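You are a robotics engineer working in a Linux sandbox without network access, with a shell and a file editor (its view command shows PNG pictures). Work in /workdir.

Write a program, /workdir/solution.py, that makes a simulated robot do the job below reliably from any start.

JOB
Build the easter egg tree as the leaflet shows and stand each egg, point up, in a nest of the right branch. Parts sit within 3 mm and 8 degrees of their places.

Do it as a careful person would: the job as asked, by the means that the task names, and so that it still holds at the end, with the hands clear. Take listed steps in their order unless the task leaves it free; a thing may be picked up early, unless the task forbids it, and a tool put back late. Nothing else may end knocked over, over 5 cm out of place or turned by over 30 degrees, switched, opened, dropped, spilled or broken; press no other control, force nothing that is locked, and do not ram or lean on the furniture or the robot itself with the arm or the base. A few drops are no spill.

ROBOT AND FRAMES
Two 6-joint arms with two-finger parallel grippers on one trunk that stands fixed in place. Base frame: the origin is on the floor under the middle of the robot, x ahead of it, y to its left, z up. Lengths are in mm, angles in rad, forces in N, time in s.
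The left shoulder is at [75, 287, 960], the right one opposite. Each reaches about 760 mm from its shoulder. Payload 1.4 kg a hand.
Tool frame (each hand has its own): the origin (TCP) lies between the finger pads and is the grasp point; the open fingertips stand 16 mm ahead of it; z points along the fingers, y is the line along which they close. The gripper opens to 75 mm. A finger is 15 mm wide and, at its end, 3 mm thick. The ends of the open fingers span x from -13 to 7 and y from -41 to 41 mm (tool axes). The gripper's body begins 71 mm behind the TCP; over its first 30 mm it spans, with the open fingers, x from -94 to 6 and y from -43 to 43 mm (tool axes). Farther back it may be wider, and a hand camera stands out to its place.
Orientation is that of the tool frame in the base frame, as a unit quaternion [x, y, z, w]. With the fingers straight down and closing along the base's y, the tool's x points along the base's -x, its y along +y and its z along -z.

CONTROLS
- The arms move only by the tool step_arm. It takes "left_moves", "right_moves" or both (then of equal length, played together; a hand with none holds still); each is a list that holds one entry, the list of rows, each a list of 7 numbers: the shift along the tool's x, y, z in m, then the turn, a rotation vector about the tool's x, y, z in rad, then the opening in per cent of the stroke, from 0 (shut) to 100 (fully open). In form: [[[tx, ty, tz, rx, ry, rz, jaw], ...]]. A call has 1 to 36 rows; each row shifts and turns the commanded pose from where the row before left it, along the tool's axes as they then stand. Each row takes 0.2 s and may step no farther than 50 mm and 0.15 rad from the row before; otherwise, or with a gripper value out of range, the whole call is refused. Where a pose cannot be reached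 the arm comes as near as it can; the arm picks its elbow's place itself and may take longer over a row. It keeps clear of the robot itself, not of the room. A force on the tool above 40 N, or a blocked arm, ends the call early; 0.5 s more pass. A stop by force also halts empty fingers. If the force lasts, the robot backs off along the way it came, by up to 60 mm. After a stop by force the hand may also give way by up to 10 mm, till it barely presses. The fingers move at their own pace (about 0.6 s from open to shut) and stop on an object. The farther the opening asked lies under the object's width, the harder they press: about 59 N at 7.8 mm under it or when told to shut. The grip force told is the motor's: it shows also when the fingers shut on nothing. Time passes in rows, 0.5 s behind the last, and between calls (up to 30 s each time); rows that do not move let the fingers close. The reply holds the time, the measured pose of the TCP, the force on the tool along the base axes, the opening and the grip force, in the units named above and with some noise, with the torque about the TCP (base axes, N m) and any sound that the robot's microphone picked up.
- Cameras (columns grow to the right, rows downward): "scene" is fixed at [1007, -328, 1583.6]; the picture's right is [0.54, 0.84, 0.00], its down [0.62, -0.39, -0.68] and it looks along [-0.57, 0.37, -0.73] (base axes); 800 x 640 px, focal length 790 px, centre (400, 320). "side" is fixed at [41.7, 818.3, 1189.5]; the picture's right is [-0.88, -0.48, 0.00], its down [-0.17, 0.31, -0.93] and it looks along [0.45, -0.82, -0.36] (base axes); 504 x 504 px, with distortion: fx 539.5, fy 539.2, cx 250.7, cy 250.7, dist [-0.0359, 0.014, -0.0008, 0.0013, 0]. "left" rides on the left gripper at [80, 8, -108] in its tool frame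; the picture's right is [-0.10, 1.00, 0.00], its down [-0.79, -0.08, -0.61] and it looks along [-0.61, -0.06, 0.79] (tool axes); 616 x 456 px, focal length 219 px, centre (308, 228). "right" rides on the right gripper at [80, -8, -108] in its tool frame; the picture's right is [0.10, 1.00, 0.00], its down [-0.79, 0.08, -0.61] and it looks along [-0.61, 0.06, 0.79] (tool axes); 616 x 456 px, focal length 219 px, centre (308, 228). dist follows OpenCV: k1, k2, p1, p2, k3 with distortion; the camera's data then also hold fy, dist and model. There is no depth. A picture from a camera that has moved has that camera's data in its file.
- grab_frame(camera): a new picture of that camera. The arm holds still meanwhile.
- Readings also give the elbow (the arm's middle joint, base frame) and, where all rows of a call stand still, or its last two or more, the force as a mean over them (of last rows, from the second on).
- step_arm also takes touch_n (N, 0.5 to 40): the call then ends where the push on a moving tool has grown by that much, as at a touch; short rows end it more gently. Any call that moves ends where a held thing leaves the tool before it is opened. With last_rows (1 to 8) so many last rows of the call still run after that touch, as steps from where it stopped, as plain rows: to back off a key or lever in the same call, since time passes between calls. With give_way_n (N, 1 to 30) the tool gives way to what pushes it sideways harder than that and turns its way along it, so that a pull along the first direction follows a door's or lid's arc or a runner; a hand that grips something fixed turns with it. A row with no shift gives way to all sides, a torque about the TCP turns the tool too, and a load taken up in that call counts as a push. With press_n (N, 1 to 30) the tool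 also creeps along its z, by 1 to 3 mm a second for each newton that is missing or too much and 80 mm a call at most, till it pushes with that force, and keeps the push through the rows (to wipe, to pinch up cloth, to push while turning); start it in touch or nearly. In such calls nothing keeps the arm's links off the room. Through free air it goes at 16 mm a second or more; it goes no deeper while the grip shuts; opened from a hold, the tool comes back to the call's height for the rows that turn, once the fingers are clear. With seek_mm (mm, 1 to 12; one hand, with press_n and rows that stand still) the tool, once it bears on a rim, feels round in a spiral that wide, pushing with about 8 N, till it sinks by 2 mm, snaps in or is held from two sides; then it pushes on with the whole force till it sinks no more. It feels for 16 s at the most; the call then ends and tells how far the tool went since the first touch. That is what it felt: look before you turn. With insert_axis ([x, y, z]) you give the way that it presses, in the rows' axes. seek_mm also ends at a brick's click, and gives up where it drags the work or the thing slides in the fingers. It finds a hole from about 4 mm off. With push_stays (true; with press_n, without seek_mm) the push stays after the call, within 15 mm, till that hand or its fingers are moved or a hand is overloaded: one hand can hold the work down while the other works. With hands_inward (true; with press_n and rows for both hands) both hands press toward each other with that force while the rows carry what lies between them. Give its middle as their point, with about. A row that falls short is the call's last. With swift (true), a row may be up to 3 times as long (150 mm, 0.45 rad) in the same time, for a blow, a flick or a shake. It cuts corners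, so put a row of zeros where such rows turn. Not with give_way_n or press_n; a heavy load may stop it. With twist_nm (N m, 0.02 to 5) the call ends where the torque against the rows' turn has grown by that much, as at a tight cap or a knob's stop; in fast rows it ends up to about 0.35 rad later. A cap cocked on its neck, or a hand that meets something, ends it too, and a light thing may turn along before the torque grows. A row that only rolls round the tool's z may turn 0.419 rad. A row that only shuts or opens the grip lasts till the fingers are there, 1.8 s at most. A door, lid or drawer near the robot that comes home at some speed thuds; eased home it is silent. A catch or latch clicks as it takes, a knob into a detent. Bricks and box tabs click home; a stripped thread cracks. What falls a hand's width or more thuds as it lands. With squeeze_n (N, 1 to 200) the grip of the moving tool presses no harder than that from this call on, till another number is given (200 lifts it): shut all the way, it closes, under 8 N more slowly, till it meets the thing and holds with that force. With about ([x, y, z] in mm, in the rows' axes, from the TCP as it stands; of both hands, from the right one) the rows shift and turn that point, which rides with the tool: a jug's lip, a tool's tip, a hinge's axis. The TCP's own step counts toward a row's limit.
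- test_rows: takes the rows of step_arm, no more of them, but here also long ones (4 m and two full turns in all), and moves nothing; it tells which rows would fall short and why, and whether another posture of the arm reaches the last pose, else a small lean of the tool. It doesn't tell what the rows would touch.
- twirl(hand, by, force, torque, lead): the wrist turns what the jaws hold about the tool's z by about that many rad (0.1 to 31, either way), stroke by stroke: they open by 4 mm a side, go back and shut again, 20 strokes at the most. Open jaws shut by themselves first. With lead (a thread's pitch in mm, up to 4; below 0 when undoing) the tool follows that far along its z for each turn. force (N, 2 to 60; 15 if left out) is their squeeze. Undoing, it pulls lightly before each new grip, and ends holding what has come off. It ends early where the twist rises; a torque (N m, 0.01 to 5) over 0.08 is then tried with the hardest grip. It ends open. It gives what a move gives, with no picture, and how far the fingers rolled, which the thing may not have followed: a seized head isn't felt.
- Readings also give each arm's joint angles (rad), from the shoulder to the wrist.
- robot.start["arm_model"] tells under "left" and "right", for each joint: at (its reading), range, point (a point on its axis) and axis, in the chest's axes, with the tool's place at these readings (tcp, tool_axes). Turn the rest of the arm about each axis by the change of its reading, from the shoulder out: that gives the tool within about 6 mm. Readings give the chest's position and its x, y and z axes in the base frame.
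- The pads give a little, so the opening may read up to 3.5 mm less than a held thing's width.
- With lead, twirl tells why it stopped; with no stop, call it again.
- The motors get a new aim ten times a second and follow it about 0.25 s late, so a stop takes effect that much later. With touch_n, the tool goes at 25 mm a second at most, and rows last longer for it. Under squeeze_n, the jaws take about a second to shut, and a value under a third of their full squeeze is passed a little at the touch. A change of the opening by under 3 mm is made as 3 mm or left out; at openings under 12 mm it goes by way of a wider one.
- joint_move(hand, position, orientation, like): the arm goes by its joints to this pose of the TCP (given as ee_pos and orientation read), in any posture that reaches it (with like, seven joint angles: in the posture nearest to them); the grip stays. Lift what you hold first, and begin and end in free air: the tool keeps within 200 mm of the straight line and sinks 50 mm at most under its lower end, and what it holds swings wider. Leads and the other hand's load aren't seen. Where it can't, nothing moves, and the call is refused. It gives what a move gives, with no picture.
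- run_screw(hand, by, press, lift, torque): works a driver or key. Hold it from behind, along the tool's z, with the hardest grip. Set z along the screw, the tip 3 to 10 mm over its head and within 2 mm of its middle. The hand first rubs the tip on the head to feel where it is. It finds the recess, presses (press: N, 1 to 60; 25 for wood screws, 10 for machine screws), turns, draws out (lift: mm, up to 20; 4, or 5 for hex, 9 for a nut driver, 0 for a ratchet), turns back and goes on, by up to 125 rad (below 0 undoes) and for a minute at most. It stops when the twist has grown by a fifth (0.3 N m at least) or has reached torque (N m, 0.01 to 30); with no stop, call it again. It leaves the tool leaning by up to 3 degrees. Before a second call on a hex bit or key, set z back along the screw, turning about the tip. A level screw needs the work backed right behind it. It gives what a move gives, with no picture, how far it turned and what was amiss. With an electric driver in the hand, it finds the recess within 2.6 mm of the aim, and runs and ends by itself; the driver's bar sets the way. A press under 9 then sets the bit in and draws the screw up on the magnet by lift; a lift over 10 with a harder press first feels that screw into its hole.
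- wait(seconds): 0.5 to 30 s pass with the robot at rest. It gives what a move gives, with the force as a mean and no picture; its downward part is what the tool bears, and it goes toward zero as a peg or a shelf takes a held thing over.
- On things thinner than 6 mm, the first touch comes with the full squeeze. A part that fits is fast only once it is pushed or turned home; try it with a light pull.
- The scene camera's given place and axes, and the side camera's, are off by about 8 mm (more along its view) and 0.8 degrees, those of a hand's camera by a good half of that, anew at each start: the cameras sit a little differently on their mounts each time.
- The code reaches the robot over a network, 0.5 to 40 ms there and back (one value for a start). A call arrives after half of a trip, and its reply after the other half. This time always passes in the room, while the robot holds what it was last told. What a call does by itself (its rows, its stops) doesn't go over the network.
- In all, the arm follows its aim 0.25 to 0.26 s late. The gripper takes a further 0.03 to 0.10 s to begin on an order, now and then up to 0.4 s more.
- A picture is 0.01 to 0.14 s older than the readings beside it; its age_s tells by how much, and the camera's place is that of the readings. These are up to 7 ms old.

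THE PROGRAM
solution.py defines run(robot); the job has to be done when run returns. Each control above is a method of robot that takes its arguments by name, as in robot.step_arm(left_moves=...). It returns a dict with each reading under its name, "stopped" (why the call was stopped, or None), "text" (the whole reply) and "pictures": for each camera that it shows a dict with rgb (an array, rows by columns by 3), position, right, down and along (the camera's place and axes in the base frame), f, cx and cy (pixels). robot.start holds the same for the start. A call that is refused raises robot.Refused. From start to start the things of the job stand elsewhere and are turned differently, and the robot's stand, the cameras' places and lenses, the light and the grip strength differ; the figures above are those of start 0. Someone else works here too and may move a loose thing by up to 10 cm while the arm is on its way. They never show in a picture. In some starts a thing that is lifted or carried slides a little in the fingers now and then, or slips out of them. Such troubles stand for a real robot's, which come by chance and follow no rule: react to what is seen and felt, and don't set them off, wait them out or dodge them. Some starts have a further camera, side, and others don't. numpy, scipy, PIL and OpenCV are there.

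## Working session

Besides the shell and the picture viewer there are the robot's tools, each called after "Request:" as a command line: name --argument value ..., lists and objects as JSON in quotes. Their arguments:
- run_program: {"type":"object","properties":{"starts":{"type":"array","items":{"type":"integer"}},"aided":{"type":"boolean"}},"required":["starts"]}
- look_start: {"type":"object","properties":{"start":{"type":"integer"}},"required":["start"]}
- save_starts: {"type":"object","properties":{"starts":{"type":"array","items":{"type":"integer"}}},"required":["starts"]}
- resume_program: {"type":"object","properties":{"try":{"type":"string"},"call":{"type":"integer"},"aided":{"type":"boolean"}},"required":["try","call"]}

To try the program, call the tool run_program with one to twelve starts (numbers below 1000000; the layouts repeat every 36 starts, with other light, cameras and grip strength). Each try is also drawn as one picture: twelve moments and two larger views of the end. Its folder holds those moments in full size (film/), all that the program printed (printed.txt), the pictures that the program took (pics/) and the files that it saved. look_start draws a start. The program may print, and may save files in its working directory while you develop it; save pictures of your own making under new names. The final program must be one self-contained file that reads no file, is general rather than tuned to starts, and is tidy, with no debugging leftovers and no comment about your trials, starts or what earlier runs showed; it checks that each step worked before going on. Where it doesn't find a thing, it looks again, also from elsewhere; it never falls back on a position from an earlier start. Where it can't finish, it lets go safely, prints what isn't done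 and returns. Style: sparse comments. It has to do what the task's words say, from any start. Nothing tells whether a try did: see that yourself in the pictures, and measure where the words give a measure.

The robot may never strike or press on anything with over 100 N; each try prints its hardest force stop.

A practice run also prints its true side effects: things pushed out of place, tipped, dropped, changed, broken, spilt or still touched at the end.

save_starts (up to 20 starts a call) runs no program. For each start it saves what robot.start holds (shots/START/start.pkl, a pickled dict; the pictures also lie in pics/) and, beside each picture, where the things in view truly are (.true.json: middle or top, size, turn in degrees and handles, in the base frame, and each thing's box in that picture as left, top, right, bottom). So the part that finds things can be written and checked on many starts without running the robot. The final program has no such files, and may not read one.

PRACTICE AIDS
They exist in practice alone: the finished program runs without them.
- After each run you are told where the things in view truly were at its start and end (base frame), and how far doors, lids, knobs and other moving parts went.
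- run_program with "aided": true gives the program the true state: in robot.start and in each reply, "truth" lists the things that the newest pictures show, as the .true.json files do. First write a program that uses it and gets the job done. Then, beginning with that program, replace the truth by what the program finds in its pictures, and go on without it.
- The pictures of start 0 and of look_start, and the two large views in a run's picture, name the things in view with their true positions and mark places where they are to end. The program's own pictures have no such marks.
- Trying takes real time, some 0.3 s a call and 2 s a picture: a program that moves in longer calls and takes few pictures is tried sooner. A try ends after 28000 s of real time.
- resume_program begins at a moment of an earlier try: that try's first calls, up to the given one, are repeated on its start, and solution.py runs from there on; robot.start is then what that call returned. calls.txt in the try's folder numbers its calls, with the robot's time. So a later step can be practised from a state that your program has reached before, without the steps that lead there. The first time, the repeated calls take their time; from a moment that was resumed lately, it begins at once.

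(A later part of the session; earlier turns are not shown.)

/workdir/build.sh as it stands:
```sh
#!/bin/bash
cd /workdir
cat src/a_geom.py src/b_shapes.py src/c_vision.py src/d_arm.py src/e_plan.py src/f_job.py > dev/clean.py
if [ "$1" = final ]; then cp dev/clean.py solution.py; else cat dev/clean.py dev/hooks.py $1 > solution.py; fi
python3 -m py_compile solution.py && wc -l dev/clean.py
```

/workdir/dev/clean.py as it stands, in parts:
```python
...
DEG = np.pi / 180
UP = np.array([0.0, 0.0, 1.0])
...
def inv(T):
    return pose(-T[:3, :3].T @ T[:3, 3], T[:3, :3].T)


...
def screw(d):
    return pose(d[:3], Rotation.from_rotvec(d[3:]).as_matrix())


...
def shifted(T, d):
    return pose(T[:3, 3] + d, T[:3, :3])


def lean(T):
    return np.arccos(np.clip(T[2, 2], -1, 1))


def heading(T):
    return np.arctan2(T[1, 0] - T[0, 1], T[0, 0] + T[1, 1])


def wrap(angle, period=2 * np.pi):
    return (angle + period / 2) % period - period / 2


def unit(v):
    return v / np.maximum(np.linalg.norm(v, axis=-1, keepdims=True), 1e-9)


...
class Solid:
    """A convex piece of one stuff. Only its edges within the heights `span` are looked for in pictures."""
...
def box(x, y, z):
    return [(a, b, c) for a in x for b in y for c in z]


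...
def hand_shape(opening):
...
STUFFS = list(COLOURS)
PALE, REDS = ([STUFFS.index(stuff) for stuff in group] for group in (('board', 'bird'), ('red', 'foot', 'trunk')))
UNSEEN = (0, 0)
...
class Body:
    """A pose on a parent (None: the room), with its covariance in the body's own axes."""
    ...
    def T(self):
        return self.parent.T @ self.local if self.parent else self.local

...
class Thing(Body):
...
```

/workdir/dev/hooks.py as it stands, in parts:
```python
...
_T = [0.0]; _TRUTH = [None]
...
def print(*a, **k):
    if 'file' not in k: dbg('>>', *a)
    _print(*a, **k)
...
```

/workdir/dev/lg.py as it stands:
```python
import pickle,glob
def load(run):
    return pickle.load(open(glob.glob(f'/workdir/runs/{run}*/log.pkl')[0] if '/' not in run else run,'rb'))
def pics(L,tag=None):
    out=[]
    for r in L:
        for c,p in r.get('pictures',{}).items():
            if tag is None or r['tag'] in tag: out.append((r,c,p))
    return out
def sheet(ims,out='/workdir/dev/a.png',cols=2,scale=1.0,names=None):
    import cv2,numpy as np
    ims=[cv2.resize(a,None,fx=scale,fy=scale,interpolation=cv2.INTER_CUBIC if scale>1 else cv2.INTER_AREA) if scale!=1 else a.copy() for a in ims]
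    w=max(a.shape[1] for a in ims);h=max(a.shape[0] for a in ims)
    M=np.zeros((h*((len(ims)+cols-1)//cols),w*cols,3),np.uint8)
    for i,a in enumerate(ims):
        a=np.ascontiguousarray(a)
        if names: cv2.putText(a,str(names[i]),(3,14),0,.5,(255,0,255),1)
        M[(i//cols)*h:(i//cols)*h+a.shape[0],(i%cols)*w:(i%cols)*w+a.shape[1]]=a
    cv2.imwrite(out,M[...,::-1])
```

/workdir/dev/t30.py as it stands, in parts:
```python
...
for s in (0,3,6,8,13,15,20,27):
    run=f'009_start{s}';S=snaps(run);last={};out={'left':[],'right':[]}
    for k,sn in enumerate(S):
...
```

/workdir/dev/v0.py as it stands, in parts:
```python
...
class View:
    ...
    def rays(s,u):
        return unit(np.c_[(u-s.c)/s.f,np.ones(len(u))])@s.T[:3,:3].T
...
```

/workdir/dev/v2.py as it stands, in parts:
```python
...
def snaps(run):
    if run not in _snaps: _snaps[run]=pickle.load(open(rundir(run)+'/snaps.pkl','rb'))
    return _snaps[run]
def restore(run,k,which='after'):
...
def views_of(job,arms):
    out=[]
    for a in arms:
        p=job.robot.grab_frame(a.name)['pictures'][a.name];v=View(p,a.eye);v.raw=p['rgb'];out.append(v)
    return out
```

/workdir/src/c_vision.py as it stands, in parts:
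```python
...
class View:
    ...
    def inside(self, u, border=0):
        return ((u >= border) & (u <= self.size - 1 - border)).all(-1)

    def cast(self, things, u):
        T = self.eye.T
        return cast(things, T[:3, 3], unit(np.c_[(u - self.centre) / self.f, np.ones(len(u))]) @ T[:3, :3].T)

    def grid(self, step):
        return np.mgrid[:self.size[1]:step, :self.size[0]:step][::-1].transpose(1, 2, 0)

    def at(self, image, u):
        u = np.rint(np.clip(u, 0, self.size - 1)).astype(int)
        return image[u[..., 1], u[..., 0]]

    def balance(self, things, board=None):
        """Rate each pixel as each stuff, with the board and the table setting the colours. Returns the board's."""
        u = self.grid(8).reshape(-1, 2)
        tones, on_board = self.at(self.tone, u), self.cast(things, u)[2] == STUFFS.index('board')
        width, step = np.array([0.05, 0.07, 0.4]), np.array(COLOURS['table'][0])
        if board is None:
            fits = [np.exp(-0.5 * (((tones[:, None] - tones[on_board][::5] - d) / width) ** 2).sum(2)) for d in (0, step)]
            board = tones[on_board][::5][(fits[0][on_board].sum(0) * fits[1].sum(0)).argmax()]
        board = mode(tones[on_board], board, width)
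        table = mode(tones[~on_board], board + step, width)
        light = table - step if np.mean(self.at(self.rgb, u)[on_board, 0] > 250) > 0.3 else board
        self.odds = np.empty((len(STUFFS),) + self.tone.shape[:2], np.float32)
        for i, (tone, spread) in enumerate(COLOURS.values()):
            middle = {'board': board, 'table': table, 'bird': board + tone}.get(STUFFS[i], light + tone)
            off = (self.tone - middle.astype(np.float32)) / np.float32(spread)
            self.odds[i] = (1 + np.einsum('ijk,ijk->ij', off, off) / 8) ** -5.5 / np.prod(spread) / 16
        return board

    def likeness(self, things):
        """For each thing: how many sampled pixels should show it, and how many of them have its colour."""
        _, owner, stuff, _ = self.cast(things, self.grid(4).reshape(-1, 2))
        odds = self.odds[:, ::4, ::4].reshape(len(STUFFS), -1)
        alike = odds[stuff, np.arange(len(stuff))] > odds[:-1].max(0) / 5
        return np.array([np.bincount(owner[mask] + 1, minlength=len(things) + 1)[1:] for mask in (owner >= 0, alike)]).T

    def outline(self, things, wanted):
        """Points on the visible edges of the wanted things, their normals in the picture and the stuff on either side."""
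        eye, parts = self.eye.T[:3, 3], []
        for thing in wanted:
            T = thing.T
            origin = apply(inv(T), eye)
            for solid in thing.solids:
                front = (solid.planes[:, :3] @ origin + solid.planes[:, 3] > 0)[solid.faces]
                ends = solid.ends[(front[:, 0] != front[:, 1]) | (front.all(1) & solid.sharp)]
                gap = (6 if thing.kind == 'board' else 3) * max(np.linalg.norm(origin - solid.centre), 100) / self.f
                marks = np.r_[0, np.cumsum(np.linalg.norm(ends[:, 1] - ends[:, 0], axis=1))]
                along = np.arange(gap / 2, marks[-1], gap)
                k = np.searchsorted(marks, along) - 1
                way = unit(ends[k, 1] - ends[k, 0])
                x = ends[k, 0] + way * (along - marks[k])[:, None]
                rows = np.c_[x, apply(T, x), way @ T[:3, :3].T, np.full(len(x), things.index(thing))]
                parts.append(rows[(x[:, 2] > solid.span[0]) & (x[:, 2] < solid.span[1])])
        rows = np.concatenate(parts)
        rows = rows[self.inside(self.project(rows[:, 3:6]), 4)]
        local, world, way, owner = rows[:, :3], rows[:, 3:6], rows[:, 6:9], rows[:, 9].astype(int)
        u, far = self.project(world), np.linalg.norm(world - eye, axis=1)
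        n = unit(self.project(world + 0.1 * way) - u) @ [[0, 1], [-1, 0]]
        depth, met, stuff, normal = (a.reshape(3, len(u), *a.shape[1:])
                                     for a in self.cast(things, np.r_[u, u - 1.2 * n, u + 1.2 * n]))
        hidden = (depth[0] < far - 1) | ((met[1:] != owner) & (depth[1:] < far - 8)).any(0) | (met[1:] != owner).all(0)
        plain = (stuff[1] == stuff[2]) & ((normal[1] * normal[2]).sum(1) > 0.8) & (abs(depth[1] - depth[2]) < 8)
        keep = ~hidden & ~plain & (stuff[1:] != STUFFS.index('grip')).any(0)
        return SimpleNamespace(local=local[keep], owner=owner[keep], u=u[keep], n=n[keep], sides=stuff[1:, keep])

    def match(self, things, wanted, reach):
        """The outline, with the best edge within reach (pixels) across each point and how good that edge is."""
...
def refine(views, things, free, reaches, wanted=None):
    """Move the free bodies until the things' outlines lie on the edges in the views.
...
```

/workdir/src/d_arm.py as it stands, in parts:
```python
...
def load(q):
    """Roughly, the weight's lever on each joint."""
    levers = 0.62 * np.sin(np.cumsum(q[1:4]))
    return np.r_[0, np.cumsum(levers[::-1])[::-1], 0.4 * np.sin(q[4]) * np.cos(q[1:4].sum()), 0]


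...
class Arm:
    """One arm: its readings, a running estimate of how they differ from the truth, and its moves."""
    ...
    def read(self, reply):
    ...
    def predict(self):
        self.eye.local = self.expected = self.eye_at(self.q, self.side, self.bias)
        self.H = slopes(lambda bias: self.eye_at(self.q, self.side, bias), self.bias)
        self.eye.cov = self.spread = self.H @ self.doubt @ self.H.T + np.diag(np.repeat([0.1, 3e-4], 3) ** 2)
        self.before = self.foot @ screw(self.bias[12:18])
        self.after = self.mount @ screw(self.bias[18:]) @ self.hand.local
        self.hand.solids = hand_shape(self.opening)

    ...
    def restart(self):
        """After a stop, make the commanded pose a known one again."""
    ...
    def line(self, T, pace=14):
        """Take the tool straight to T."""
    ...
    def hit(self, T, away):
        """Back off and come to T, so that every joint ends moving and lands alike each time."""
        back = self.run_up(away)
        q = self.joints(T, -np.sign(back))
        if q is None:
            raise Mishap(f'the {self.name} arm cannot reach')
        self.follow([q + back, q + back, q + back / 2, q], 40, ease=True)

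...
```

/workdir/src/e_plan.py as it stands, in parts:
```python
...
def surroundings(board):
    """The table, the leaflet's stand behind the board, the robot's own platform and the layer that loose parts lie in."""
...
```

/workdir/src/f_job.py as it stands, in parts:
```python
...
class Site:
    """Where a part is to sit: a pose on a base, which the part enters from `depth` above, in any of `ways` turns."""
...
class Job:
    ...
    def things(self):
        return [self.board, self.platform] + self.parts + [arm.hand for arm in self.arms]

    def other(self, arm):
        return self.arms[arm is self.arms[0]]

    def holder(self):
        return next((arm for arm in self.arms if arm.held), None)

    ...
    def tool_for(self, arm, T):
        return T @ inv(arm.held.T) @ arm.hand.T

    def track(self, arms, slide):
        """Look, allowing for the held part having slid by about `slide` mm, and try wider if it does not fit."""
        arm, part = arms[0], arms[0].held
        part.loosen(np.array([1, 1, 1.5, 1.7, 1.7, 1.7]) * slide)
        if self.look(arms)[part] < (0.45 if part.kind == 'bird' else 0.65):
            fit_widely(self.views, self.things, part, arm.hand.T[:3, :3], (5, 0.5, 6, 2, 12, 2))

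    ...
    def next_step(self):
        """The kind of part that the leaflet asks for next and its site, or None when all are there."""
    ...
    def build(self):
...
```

View /workdir/dev/a.png

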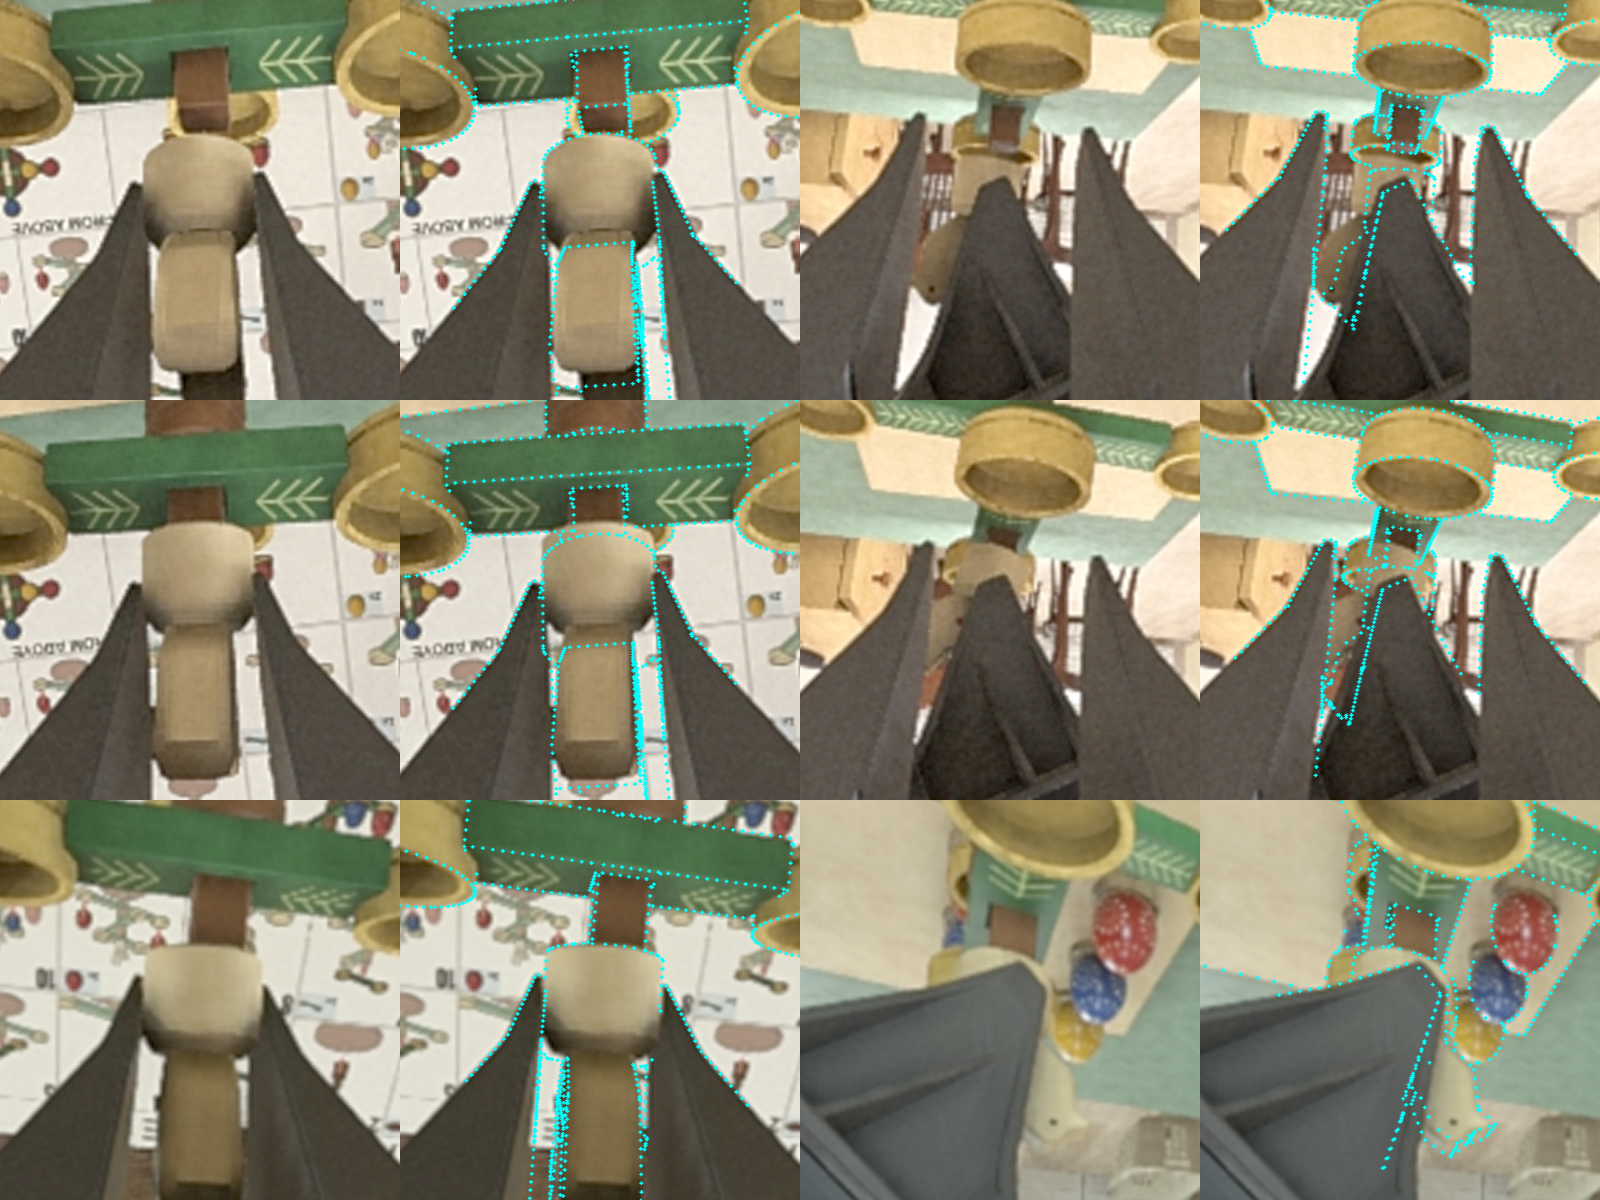

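```bash
cd /workdir && cat > dev/mkres.py <<'E'
import sys,pickle,base64,subprocess
run,k,body=sys.argv[1],int(sys.argv[2]),sys.argv[3]
st=pickle.load(open(f'/workdir/runs/{run}/snaps.pkl','rb'))[k]['after']
src='''
import base64 as _b64
_ST = _pk.loads(_b64.b64decode(%r))
def _restore(robot):
    st=_ST;job=Job.__new__(Job);B=[]
    for kind,local,cov,par in st['bodies']:
        b=Body(local) if kind=='eye' else Thing(kind,local,np.ones(6));b.local,b.cov=local.copy(),cov.copy();B.append(b)
    for b,x in zip(B,st['bodies']): b.parent=B[x[3]] if x[3] is not None else None
    job.board,job.parts,job.tree,job.rings=B[0],B[1:-4],[B[i] for i in st['tree']],list(st['rings']);job.arms=[];job.table,job.leaflet,job.platform,job.layer=surroundings(job.board);job.leads=[];job.sites={B[i]:Site(B[x[0]],x[1],x[2],x[3],[]) for i,x in st.get("sites",{}).items()}
    for k_,v in st.get('job',{}).items(): setattr(job,k_,v)
    job.robot=robot;job.views=[]
    for i,d in enumerate(st['arms']):
        a=Arm.__new__(Arm);vars(a).update(d);a.hand,a.eye=B[-4+i],B[-2+i];a.held=B[d['held']] if d['held'] is not None else None;a.hand.solids=hand_shape(a.opening);a.robot=robot;a.reply=robot.start;job.arms.append(a)
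    _J[0]=job;_N[0]=st['call'];return job
'''%base64.b64encode(pickle.dumps(st))+open(body).read()+'''
def _run(robot): body(_restore(robot))
'''
open('/workdir/dev/res.py','w').write(src)
subprocess.run(['./build.sh','dev/res.py'],cwd='/workdir');print('call',st['call'])
E
grep -n "dip\|look#\|PUT" runs/009_start27/log.txt | cut -c1-130 | head -40; sed -n 25,50p runs/009_start27/calls.txt | cut -c1-150
```

```text
4:[6 18s] look#1 r 11.3mm 1.4deg  0.3s
10:[8 24s] look#2 l 7.0mm 0.3deg  0.3s
12:[10 27s] look#3 l 1.1mm 0.1deg  0.3s
14:[12 29s] look#4 l 0.3mm 0.1deg sb:26/58 0.3s
16:[14 31s] look#5 l 0.4mm 0.1deg  0.3s
18:[16 33s] look#6 l 0.4mm 0.1deg  0.2s
20:[18 36s] look#7 l 0.1mm 0.0deg held [-0.1 -0.5  0.2] [-0.4  0.1 -0.7]  0.2s
24:[23 46s] look#8 l 3.4mm 0.1deg r 5.9mm 0.3deg held [0.2 0.2 0.9] [ 0.4 -0.2  0.2] tp:224/87 0.6s
26:[26 48s] look#9 l 0.6mm 0.3deg r 0.1mm 0.0deg held [-0.1  0.   0.4] [ 0.1 -0.1 -0. ] tp:226/85 0.6s
33:[31 54s] look#10 l 0.1mm 0.1deg r 0.2mm 0.0deg held [0.  0.  0.2] [ 0.  -0.   0.2] tp:227/81 0.6s
37:[34 57s] look#11 l 0.1mm 0.1deg r 0.1mm 0.0deg held [-0.   0.   0.1] [ 0.  -0.   0.2] tp:227/82 0.7s
41:[37 60s] look#12 l 0.2mm 0.1deg r 0.1mm 0.0deg held [-0.  -0.   0.1] [ 0.  -0.   0.2] tp:228/76 0.6s
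43:[38 62s]   dip l moved [-2.   0.3 -4. ] F [-4.8  0.4  3.8]
48:[41 63s] look#13 l 0.3mm 0.1deg r 0.1mm 0.0deg held [ 0.1  0.  -0.3] [ 0.2 -0.1  0.5] tp:234/82 0.6s
51:[44 65s] look#14 l 0.8mm 0.2deg r 0.0mm 0.0deg held [0.  0.1 0. ] [ 0.2 -0.1  0.5] tp:236/82 0.6s
54:[48 69s] look#15 l 0.7mm 0.1deg r 0.1mm 0.0deg  0.6s
55:[48 69s] PUT trunk piece on peg [-0.3  0.7  0.6] lean 1.1 hd 0.0 holds True | tree leans []
58:[50 76s] look#16 l 5.2mm 0.6deg fo:23/39 0.3s
60:[52 78s] look#17 l 0.5mm 0.1deg  0.3s
62:[54 81s] look#18 l 0.1mm 0.1deg held [-0.1  0.4 -0.1] [ 1.3  0.3 -0.1]  0.3s
66:[61 100s] look#19 l 1.6mm 0.7deg r 5.7mm 0.4deg held [0.2 0.1 0.9] [ 1.4 -0.3 -0. ] lb:499/84 0.6s
68:[64 102s] look#20 l 1.1mm 0.2deg r 0.3mm 0.0deg held [ 0. -0.  0.] [-0.2  0.  -0. ] lb:497/84 0.6s
77:[70 110s] look#21 l 0.8mm 0.1deg r 0.7mm 0.0deg held [ 0.  -0.   0.3] [0.  0.1 0. ] lb:495/81 0.6s
79:[71 112s]   dip l moved [-1.3  0.8 -5.5] F [-4.7  1.7  2.6]
84:[74 114s] look#22 l 0.4mm 0.1deg r 0.3mm 0.0deg held [0.1 0.1 0.7] [ 0.8 -0.2  0. ] lb:479/82 mb:26/38 0.6s
87:[77 116s] look#23 l 0.4mm 0.1deg r 0.3mm 0.0deg held [ 0.  -0.1  0.2] [-0.4  0.1  0. ] lb:452/80 mb:26/42 0.6s
90:[81 119s] look#24 l 0.6mm 0.1deg r 0.2mm 0.0deg mb:26/54 0.6s
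91:[81 119s] PUT long branch on trunk piece [-0.5 -0.3  1.5] lean 0.7 hd -0.3 holds True | tree leans [0.4]
95:[83 126s] look#25 r 1.6mm 0.4deg bo:32/9 ye:38/50 tp:84/25 tp:119/21 bi:220/17 0.3s
99:[85 132s] look#26 r 4.2mm 1.0deg  0.2s
105:[87 143s] look#27 r 1.3mm 0.2deg ye:78/42 ye:34/50 tp:106/2 bi:170/26 tp:114/29 0.3s
108:[89 150s] look#28 r 1.3mm 0.5deg bi:51/51 0.2s
113:[91 163s] look#29 r 6.3mm 1.7deg  0.3s
115:[93 165s] look#30 r 0.4mm 0.1deg  0.2s
117:[95 167s] look#31 r 0.5mm 0.1deg  0.2s
119:[97 169s] look#32 r 0.2mm 0.1deg  0.2s
121:[99 172s] look#33 r 0.2mm 0.1deg  0.2s
123:[101 174s] look#34 r 0.1mm 0.0deg held [ 0.  -0.1 -0. ] [-0.1 -0.2  0.5]  0.2s
127:[108 197s] look#35 r 13.3mm 1.7deg l 3.1mm 0.2deg held [-0.6  0.   0.1] [-0.1  0.4  1.9] re:24/50 tp:152/88 0.8s
129:[111 200s] look#36 r 1.8mm 0.1deg l 0.4mm 0.0deg held [-0.1  0.   0.2] [ 0.  -0.1  0.5] tp:156/77 0.5s
25 48.0 s grab_frame
26 48.0 s grab_frame
27 50.5 s step_arm
28 52.5 s step_arm
29 54.4 s step_arm
30 54.5 s grab_frame
31 54.5 s grab_frame
32 57.1 s step_arm
33 57.1 s grab_frame
34 57.1 s grab_frame
35 59.7 s step_arm
36 59.8 s grab_frame
37 59.8 s grab_frame
38 62.0 s step_arm
39 63.3 s step_arm
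40 63.4 s grab_frame
41 63.4 s grab_frame
42 65.3 s step_arm
43 65.4 s grab_frame
44 65.4 s grab_frame
45 66.9 s step_arm
46 68.6 s step_arm
47 68.6 s grab_frame
48 68.7 s grab_frame
49 76.5 s step_arm
50 76.5 s grab_frame
```

```bash
cd /workdir && cat > dev/b1.py <<'E'
def body(job):
    arm=job.holder();arms=[arm,job.other(arm)];kind,site=job.next_step()
    way=min(range(4),key=lambda w:abs(wrap(heading(inv(site.at(w))@arm.held.T))))
    for off,n,mm in [((2.5,0),6,5),((0,2.5),6,5),((-2.5,-1.5),10,5),((1.5,-3),10,8)]:
        tip=site.at(way,site.depth)
        for _ in range(3):
            arm.hit(job.tool_for(arm,shifted(tip,(*off,3))),UP*9)
            if np.linalg.norm((arm.held.T-tip)[:2,3]-off)<0.8: break
        print('before',off,n,mm,(arm.held.T-tip)[:3,3],_T[0])
        d=arm.hand.T[:3,:3].T@-UP
        r=job.robot.step_arm(**{arm.name+'_moves':[[[0]*7]*2]},press_n=n,seek_mm=mm,insert_axis=list(map(float,d)))
        arm.read(r);arm.predict()
        print('after',(arm.held.T-tip)[:3,3],_T[0],r['stopped'],[l for l in r['text'].split('\n') if not l.startswith(('left_','right_','chest','time'))],r[arm.name+'_contact_force'])
        job.track(arms,1.5)
        print('seen',(arm.held.T-tip)[:3,3],lean(arm.held.T)/DEG)
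        arm.restart();arm.predict()
        print('restarted',(arm.held.T-tip)[:3,3])
        arm.line(job.tool_for(arm,shifted(tip,12*UP)))
        job.track(arms,1.5)
E
python3 dev/mkres.py 009_start27 12 dev/b1.py
```

```text
1511 dev/clean.py
call 37
```

Request:
resume_program --try "009_start27" --call 37

```text
start 27: the program ran to its end; ended at 152 s after 37 calls; force stops 0; side effects: tree trunk1 is still touched; picture: runs/010_start27/film.png
truly, at the start (base frame, mm): trunk piece middle [231.0, 108.0, 783.0], turned -71.0 degrees; long branch middle [470.0, 385.0, 760.0], turned -90.0 degrees; red easter egg middle [470.0, -15.0, 779.0], turned -90.0 degrees; red easter egg middle [390.0, -15.0, 779.0], turned -90.0 degrees; trunk piece middle [257.0, -258.0, 753.0], turned -82.0 degrees; middle branch middle [390.0, 385.0, 760.0], turned -90.0 degrees; blue easter egg middle [470.0, -90.0, 779.0], turned -90.0 degrees; blue easter egg middle [390.0, -90.0, 779.0], turned -90.0 degrees; trunk piece middle [331.0, -261.0, 753.0], turned -174.0 degrees; short branch middle [246.0, 374.0, 760.0], turned -147.0 degrees; yellow easter egg middle [470.0, -165.0, 779.0], turned -90.0 degrees; yellow easter egg middle [390.0, -165.0, 779.0], turned -90.0 degrees; wooden bird middle [290.0, -160.0, 782.0], turned -90.0 degrees; egg tree foot middle [390.0, 160.0, 773.0], turned -90.0 degrees; pale work board middle [370.0, 160.0, 750.0], turned -90.0 degrees; egg tree leaflet middle [670.0, 209.0, 873.0], turned -86.0 degrees
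truly, at the end (base frame, mm): trunk piece middle [397.0, 158.0, 825.0], turned -86.0 degrees; long branch middle [470.0, 385.0, 760.0], turned -90.0 degrees; red easter egg middle [470.0, -15.0, 779.0], turned -90.0 degrees; red easter egg middle [390.0, -15.0, 779.0], turned -90.0 degrees; trunk piece middle [257.0, -258.0, 753.0], turned -82.0 degrees; middle branch middle [390.0, 385.0, 760.0], turned -90.0 degrees; blue easter egg middle [470.0, -90.0, 779.0], turned -90.0 degrees; blue easter egg middle [390.0, -90.0, 779.0], turned -90.0 degrees; trunk piece middle [331.0, -261.0, 753.0], turned -174.0 degrees; short branch middle [246.0, 374.0, 760.0], turned -147.0 degrees; yellow easter egg middle [470.0, -165.0, 779.0], turned -90.0 degrees; yellow easter egg middle [390.0, -165.0, 779.0], turned -90.0 degrees; wooden bird middle [290.0, -160.0, 782.0], turned -90.0 degrees; egg tree foot middle [391.0, 161.0, 773.0], turned -89.0 degrees; pale work board middle [370.0, 160.0, 750.0], turned -90.0 degrees; egg tree leaflet middle [670.0, 209.0, 873.0], turned -86.0 degrees
before (2.5, 0) 6 5 [ 3.2 -0.3  3.8] 61.8
after [ 5.3 -0.6 -1.4] 80.1 None ["left joints allow a turn about the tool's z of: [2.967, -1.222]", 'the left tool went since the first touch: [-1.8, -1.2, -1.9]'] [-1.8, -2.3, 6.7]
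seen [ 5.4 -1.3  0.3] 3.4511690769438297
restarted [ 5.3 -2.9  1.5]
before (0, 2.5) 6 5 [0.4 2.7 2. ] 88.2
after [ -0.7  -1.6 -11.3] 97.3 stopped in row 2 (left hand): it sank and bears again, or is held from two sides; the commanded pose is now the measured one ["left joints allow a turn about the tool's z of: [1.92, -1.047]", 'the left tool went since the first touch: [-2.3, -2.8, -12.6]', 'stopped in row 2 (left hand): it sank and bears again, or is held from two sides; the commanded pose is now the measured one'] [0.5, 0.6, -0.2]
seen [ -0.2  -0.4 -12. ] 3.765657878340471
restarted [ -0.2  -0.2 -11.7]
before (-2.5, -1.5) 10 5 [-2.8 -1.2  2.3] 105.5
after [-1.5 -0.2 -6. ] 120.3 stopped in row 2 (left hand): it sank and bears again, or is held from two sides; the commanded pose is now the measured one ["left joints allow a turn about the tool's z of: [2.967, -1.222]", 'the left tool went since the first touch: [-0.3, 4.0, -8.2]', 'stopped in row 2 (left hand): it sank and bears again, or is held from two sides; the commanded pose is now the measured one'] [1.2, 0.1, 1.0]
seen [ 0.2  0.2 -6. ] 7.800541618983368
restarted [ 0.  -0.3 -5.6]
before (1.5, -3) 10 8 [ 2.5 -2.3  3.6] 130.5
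after [ 3.7 -3.1 -1.3] 149.0 None ["left joints allow a turn about the tool's z of: [2.967, -1.222]", 'the left tool went since the first touch: [0.7, 1.7, -1.8]'] [9.4, 5.4, 13.1]
seen [ 4.8 -2.7  0.3] 2.7654386803831845
restarted [ 4.4 -3.5  2.7]
CRASH  arm.line(job.tool_for(arm,shifted(tip,12*UP)))
    ~~~~~~~~^^^^^^^^^^^^^^^^^^^^^^^^^^^^^^^^^^^^^^
  File "solution.py", line 1542, in g
    out = f(s, *a, **k)
  File "solution.py", line 782, in line
    raise Mishap(f'the {self.name} arm cannot reach')
<run_path>.Mishap: the left arm cannot reach
```

```bash
cd /workdir && tail -32 runs/010_start27/log.txt | cut -c1-200 | head -22; export OMP_NUM_THREADS=1; python3 - <<'E'
exec(open('/workdir/dev/v2.py').read())
S=snaps('010_start27')
for sn in S:
    a=sn['after']['arms'][0];print(a['q'],a['reply']['left_joint angles'],a['bias'][:6])
E
```

```text
[59 120s] REPLY step_arm stopped in row 2 (left hand): it sank and bears again, or is held from two sides; the commanded pose is now the measured one []
[59 120s] >> after [-1.5 -0.2 -6. ] 120.3 stopped in row 2 (left hand): it sank and bears again, or is held from two sides; the commanded pose is now the measured one ["left joints allow a turn about 
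[61 120s] look#4 l 0.8mm 0.1deg r 0.1mm 0.0deg held [-2.3 -1.2  0.3] [ 1.6 -1.3 -0.3] tp:245/41 ha:167/56 ha:145/56 0.5s
[61 120s]   wide trunk piece share 0.83 [4.1 2.1 0.3] [ 7.2 -9.7  1.2]
[61 120s] >> seen [ 0.2  0.2 -6. ] 7.800541618983368
[63 123s] >> restarted [ 0.  -0.3 -5.6]
[64 124s]   line l err [1.3 0.3 1.4] F [-9.1  0.6  0.7]
[66 124s] look#5 l 1.1mm 0.3deg r 0.1mm 0.0deg held [0.8 0.8 0.4] [ 0.8 -0.9 -0.3] tp:196/75 ha:169/50 0.5s
[67 127s]   hit l err [-1.2 -0.1 -1. ]
[68 128s]   hit l err [0.8 0.  0.7]
[69 130s]   hit l err [1.  0.7 0.6]
[69 130s] >> before (1.5, -3) 10 8 [ 2.5 -2.3  3.6] 130.5
[70 149s] >> after [ 3.7 -3.1 -1.3] 149.0 None ["left joints allow a turn about the tool's z of: [2.967, -1.222]", 'the left tool went since the first touch: [0.7, 1.7, -1.8]'] [9.4, 5.4, 13.1]
[72 149s] look#6 l 2.0mm 0.4deg r 0.1mm 0.0deg held [ 0.5 -0.3  0.3] [ 2.8 -3.2  0.8] tp:272/68 ha:149/56 0.6s
[72 149s] >> seen [ 4.8 -2.7  0.3] 2.7654386803831845
[74 152s] >> restarted [ 4.4 -3.5  2.7]
[74 152s] Traceback (most recent call last):
  File "solution.py", line 1590, in run
    _run(_Rob(robot))
    ~~~~^^^^^^^^^^^^^
  File "solution.py", line 1630, in _run
    def _run(robot): body(_restore(robot))
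[-0.15  0.83  1.48  1.09  0.34 -0.88] [0.147, 0.826, 0.0, 1.482, 1.094, 1.234, 0.878] [ 0.02  0.01  0.01 -0.07  0.03 -0.04]
[-0.17  0.81  1.46  1.16  0.29 -0.88] [0.169, 0.808, 0.0, 1.459, 1.159, 1.276, 0.878] [ 0.01  0.01  0.   -0.07  0.02 -0.04]
[-0.16  0.83  1.52  1.05  0.32 -0.87] [0.159, 0.831, 0.0, 1.524, 1.045, 1.246, 0.873] [ 0.01  0.02 -0.   -0.07  0.02 -0.04]
[-0.18  0.82  1.44  1.18  0.29 -0.89] [0.176, 0.817, 0.0, 1.438, 1.176, 1.281, 0.892] [ 0.01  0.01 -0.   -0.07  0.02 -0.04]
[-0.12  0.91  1.42  1.17  0.4  -0.84] [0.126, 0.908, 0.0, 1.417, 1.171, 1.173, 0.841] [ 0.01  0.02 -0.   -0.07  0.02 -0.04]
[-0.11  1.03  1.17  1.44  0.44 -0.76] [0.112, 1.031, 0.0, 1.171, 1.44, 1.136, 0.757] [ 0.01  0.02 -0.   -0.07  0.02 -0.04]
[-0.08  1.16  1.07  1.51  0.54 -0.75] [0.084, 1.164, 0.0, 1.073, 1.508, 1.03, 0.749] [ 0.02  0.02  0.   -0.07  0.02 -0.04]
[-0.08  1.16  1.07  1.52  0.55 -0.75] [0.082, 1.164, 0.0, 1.072, 1.517, 1.021, 0.75] [ 0.02  0.02  0.   -0.07  0.02 -0.04]
```

```bash
cd /workdir && cp -r src src_v2 && python3 - <<'E'
import re
p='/workdir/src/c_vision.py';s=open(p).read()
s=s.replace('''    def cast(self, things, u):
        T = self.eye.T
        return cast(things, T[:3, 3], unit(np.c_[(u - self.centre) / self.f, np.ones(len(u))]) @ T[:3, :3].T)
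''','''    def rays(self, u):
        return unit(np.c_[(u - self.centre) / self.f, np.ones(len(u))])

    def cast(self, things, u):
        T = self.eye.T
        return cast(things, T[:3, 3], self.rays(u) @ T[:3, :3].T)
''')
s=s.replace('''            self.odds[i] = (1 + np.einsum('ijk,ijk->ij', off, off) / 8) ** -5.5 / np.prod(spread) / 16
        return board
''','''            self.odds[i] = (1 + np.einsum('ijk,ijk->ij', off, off) / 8) ** -5.5 / np.prod(spread) / 16
        # For each stuff: 1 where a pixel may be of it, -1 where it is plainly another, 0 where that cannot be told.
        rival = self.odds[:-1].max(0)
        agree = self.odds > rival / 5
        agree[PALE] = agree[PALE].any(0)
        self.verdict = (agree * np.int8(2) - 1) * (rival > np.maximum(self.odds[-1], 0.3))
        return board
''')
s=s.replace('''    def outline(self, things, wanted):''','''    def samples(self, things, margin):
        """Points on the things, in the camera's axes, with their stuffs; small patches get more than their share."""
        u = np.mgrid[-margin:self.size[0] + margin:6, -margin:self.size[1] + margin:6].reshape(2, -1).T
        depth, owner, stuff, _ = self.cast(things, u)
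        patch = (owner + 1) * len(STUFFS) + stuff
        chance = np.sqrt(8 / np.bincount(patch)[patch]) * (owner >= 0) * (stuff != STUFFS.index('grip'))
        keep = np.random.default_rng(0).random(len(u)) < chance * 2
        return self.rays(u[keep]) * depth[keep, None], stuff[keep]

    def discord(self, points, stuff, moves):
        """For each small move of the camera, the share of the points that fall on a wrong colour."""
        c = points - moves[:, None, :3] - np.cross(moves[:, None, 3:], points)
        u = c[..., :2] / np.maximum(c[..., 2:], 1) * self.f + self.centre
        col, row = np.moveaxis(np.clip(u + 0.5, 0, self.size - 1).astype(int), 2, 0)
        verdict = self.verdict[stuff, row, col] * self.inside(u)
        return ((verdict < 0).sum(1) + 5) / ((verdict != 0).sum(1) + 20)

    def align(self, things, cov):
        """Move the camera, within the doubt `cov`, to where the picture's colours best agree with the things."""
        rng, root, (points, stuff) = np.random.default_rng(0), np.linalg.cholesky(cov), self.samples(things, 48)
        tries, best = rng.normal(size=(900, 6)), np.zeros((1, 6))
        for _ in range(7):
            tries = np.r_[best, tries]
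            best = tries[np.argsort(self.discord(points, stuff, tries @ root.T) + 0.006 * (tries ** 2).sum(1))[:20]]
            tries = best[rng.integers(20, size=250)] + rng.multivariate_normal(np.zeros(6), np.cov(best.T) * 0.4, 250)
        self.eye.local = self.eye.local @ screw(root @ best[0])

    def outline(self, things, wanted):''')
open(p,'w').write(s)
E
cat > dev/t31.py <<'E'
exec(open('/workdir/dev/v2.py').read())
def apron(board):
    t=Thing('fixture',np.eye(4),np.ones(6));t.parent,t.solids=board,[Solid(box((-185,185),(-410,410),(-14,-12)),'table',UNSEEN)];return t
rng=np.random.default_rng(1)
GOOD={0:62,3:110,13:20,15:100,27:120,8:8}
res=[]
for s,n in GOOD.items():
    run=f'009_start{s}';last={}
    for k in range(1,n):
        if 'before' not in snaps(run)[k]: continue
        job,arms=restore(run,k);new=[a for a in arms if a.name not in last or np.linalg.norm(a.q-last[a.name])>0.4]
        if not new: continue
        for a,v in zip(arms,views_of(job,arms)):
            if a not in new: continue
            last[a.name]=a.q;v.balance(job.things,a.tone);T=a.eye.T.copy();hand=a.hand.T
            scene=[t for t in job.things if t is not a.hand and t is not a.held]+[apron(job.board)]
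            d0=v.discord(*v.samples(scene,0),np.zeros((1,6)))[0]
            D=np.diag(np.r_[0.015,0.02,0.02,0.05,0.04,0.04,[0.012]*6,np.repeat([8,0.012,3.5,0.008],3)]**2);a.predict();cov=a.H@D@a.H.T*0.35
            out=[]
            for _ in range(2):
                a.eye.local=T@screw(rng.multivariate_normal(np.zeros(6),cov));e0=np.linalg.norm((a.hand.T-hand)[:3,3]);t=time.process_time()
                v.align(scene,cov*2);t=time.process_time()-t;e1=np.linalg.norm((a.hand.T-hand)[:3,3])
                a.eye.cov=cov;refine([v],job.things,[a.eye],(10,6,3),[job.board]+[p for p in job.parts if p is not a.held]);e2=np.linalg.norm((a.hand.T-hand)[:3,3])
                d=v.discord(*v.samples(scene,0),np.zeros((1,6)))[0]
                out.append('%.0f>%.1f>%.1f d%.2f'%(e0,e1,e2,d));res.append((e0,e1,e2,d0,t))
            if max(r[2] for r in res[-2:])>2 or d0>0.15: print(s,k,a.name,'d0 %.2f'%d0,out,flush=True)
            a.eye.local=T
res=np.array(res);print(len(res),np.percentile(res,[50,90,99],axis=0),(res[:,2]>2).mean())
E
export OMP_NUM_THREADS=1; time python3 dev/t31.py
```

```text
0 16 left d0 0.29 ['6>3.8>0.3 d0.29', '14>5.2>0.3 d0.29']
0 35 left d0 0.31 ['6>3.0>0.1 d0.30', '21>4.5>0.1 d0.30']
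0 55 left d0 0.21 ['25>2.4>0.3 d0.22', '21>3.5>0.3 d0.22']
3 24 left d0 0.29 ['15>5.0>0.9 d0.29', '8>3.0>0.9 d0.29']
3 49 left d0 0.21 ['12>2.9>0.2 d0.21', '14>2.8>0.2 d0.21']
3 104 left d0 0.24 ['14>0.9>0.2 d0.24', '7>2.2>0.2 d0.24']
13 1 right d0 0.16 ['10>5.5>0.1 d0.15', '18>2.8>0.1 d0.15']
15 14 left d0 0.31 ['13>5.8>1.3 d0.31', '12>5.4>1.1 d0.31']
15 34 left d0 0.27 ['7>2.0>0.1 d0.27', '13>2.2>0.1 d0.27']
15 55 left d0 0.37 ['24>7.8>0.2 d0.36', '9>4.7>0.1 d0.37']
27 19 left d0 0.27 ['14>9.8>0.4 d0.27', '10>3.3>0.3 d0.27']
27 25 right d0 0.20 ['14>13.1>10.6 d0.04', '15>13.2>10.6 d0.04']
27 27 right d0 0.15 ['16>9.4>6.7 d0.05', '9>7.5>6.6 d0.05']
27 47 left d0 0.25 ['16>1.2>0.1 d0.25', '20>3.6>0.1 d0.24']
27 68 left d0 0.17 ['15>4.2>0.3 d0.17', '30>4.9>0.3 d0.17']
236 [[13.24  2.25  0.09  0.07  0.19]
 [21.68  4.73  0.37  0.19  0.25]
 [31.99  9.66  6.68  0.31  0.3 ]] 0.01694915254237288
real	1m15.807s
user	1m13.374s
sys	0m2.086s
```

```bash
cd /workdir && cat > dev/s4.py <<'E'
exec(open('/workdir/dev/v2.py').read())
def apron(board):
    t=Thing('fixture',np.eye(4),np.ones(6));t.parent,t.solids=board,[Solid(box((-185,185),(-410,410),(-14,-12)),'table',UNSEEN)];return t
tiles=[]
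for a in sys.argv[1:]:
    s,k=a.split(':');job,arms=restore('009_start'+s if len(s)<3 else s,int(k));vs=views_of(job,arms)
    for arm,v in list(zip(arms,vs))[:1]:
        v.balance(job.things,arm.tone);u=v.grid(1).reshape(-1,2)
        _,own,st,_=v.cast(job.things+[apron(job.board)],u);ver=v.verdict[st,u[:,1],u[:,0]]*(own>=0)*(st!=10)
        im=v.raw.copy().reshape(-1,3);im[ver<0]=(255,0,255);im[(ver==0)&(own>=0)&(st!=10)]=(0,255,255)
        tiles+=[v.raw,im.reshape(v.raw.shape)]
sheet(tiles,cols=4,scale=0.75)
E
export OMP_NUM_THREADS=1; python3 dev/s4.py 0:16 15:55 27:47 13:1 3:104 15:109
```

```text
(no output)
```

View /workdir/dev/a.png

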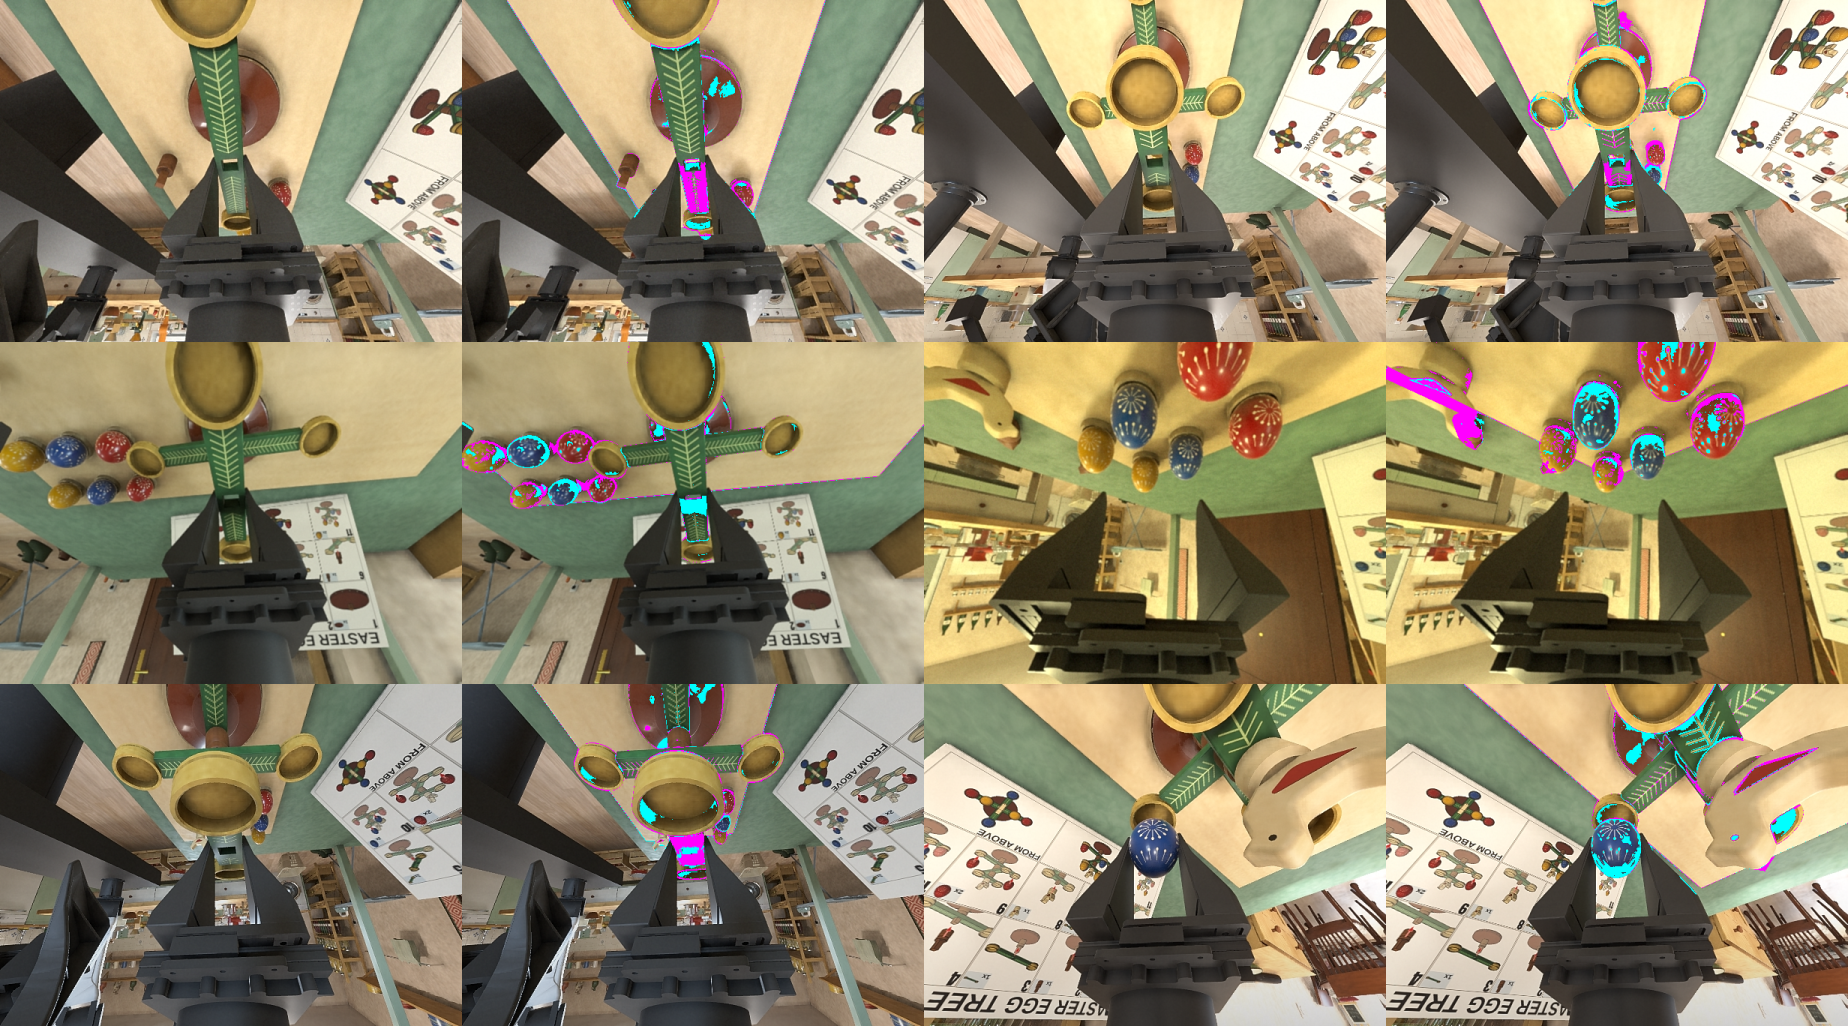

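```bash
cd /workdir && cat > dev/t32.py <<'E'
exec(open('/workdir/dev/v2.py').read())
def apron(board):
    t=Thing('fixture',np.eye(4),np.ones(6));t.parent,t.solids=board,[Solid(box((-185,185),(-410,410),(-14,-12)),'table',UNSEEN)];return t
rng=np.random.default_rng(1)
GOOD={0:76,3:110,13:20,15:110,27:170,8:16,6:60,20:60}
data=[]
for s,n in GOOD.items():
    run=f'009_start{s}';last={}
    for k in range(1,n):
        if 'before' not in snaps(run)[k]: continue
        job,arms=restore(run,k);new=[a for a in arms if a.name not in last or np.linalg.norm(a.q-last[a.name])>0.1]
        if not new: continue
        for a,v in zip(arms,views_of(job,arms)):
            if a not in new: continue
            last[a.name]=a.q;tone=v.balance(job.things,a.tone);things=job.things+[apron(job.board)]
            m=v.match(job.things,job.things,3);ok=(m.weight>0.05)&(np.linalg.norm(m.goal-m.u,axis=1)<1.2)
            good=np.array([ok[m.owner==i].mean()>0.55 if (m.owner==i).sum()>10 else False for i in range(len(things))]+[False]);good[-2]=good[0]
            u=v.grid(2);_,own,st,_=v.cast(things,u.reshape(-1,2));st=np.where(good[own],st,-1).reshape(u.shape[:2])
            inner=(ndimage.minimum_filter(st,3)==ndimage.maximum_filter(st,3))
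            light=tone
            for i in range(11):
                t=v.tone[::2,::2][inner&(st==i)]
                if len(t)>10:
                    t=t[rng.choice(len(t),int(min(len(t),np.sqrt(len(t))*4,150)),replace=False)]
                    data.append(np.c_[t-light,np.full(len(t),i),np.full(len(t),s),np.tile(light,(len(t),1))])
data=np.concatenate(data);np.save('/workdir/dev/col.npy',data);print(np.bincount(data[:,3].astype(int)))
E
export OMP_NUM_THREADS=1; time python3 dev/t32.py; python3 - <<'E'
exec(open('/workdir/dev/v2.py').read())
D=np.load('/workdir/dev/col.npy')
PAL=np.uint8([(90,160,140),(250,230,190),(160,90,30),(200,0,160),(0,200,0),(170,150,0),(255,0,0),(0,60,255),(255,255,0),(255,255,255),(110,110,110)])
ims=[np.zeros((800,800,3),np.uint8) for _ in range(2)]
for d in D[np.random.default_rng(0).permutation(len(D))]:
    for im,(x,y) in zip(ims,((d[0]*400+330,400-d[1]*300),(d[0]*400+330,200-d[2]*300))):
        if 0<=x<800 and 0<=y<800: im[int(y),int(x)]=PAL[int(d[3])]
sheet(ims)
E
```

```text
[39357 44391 21764 26105 28711 32324 18298 14418 10290  6686 45000]
real	1m12.627s
user	1m9.231s
sys	0m2.839s
```

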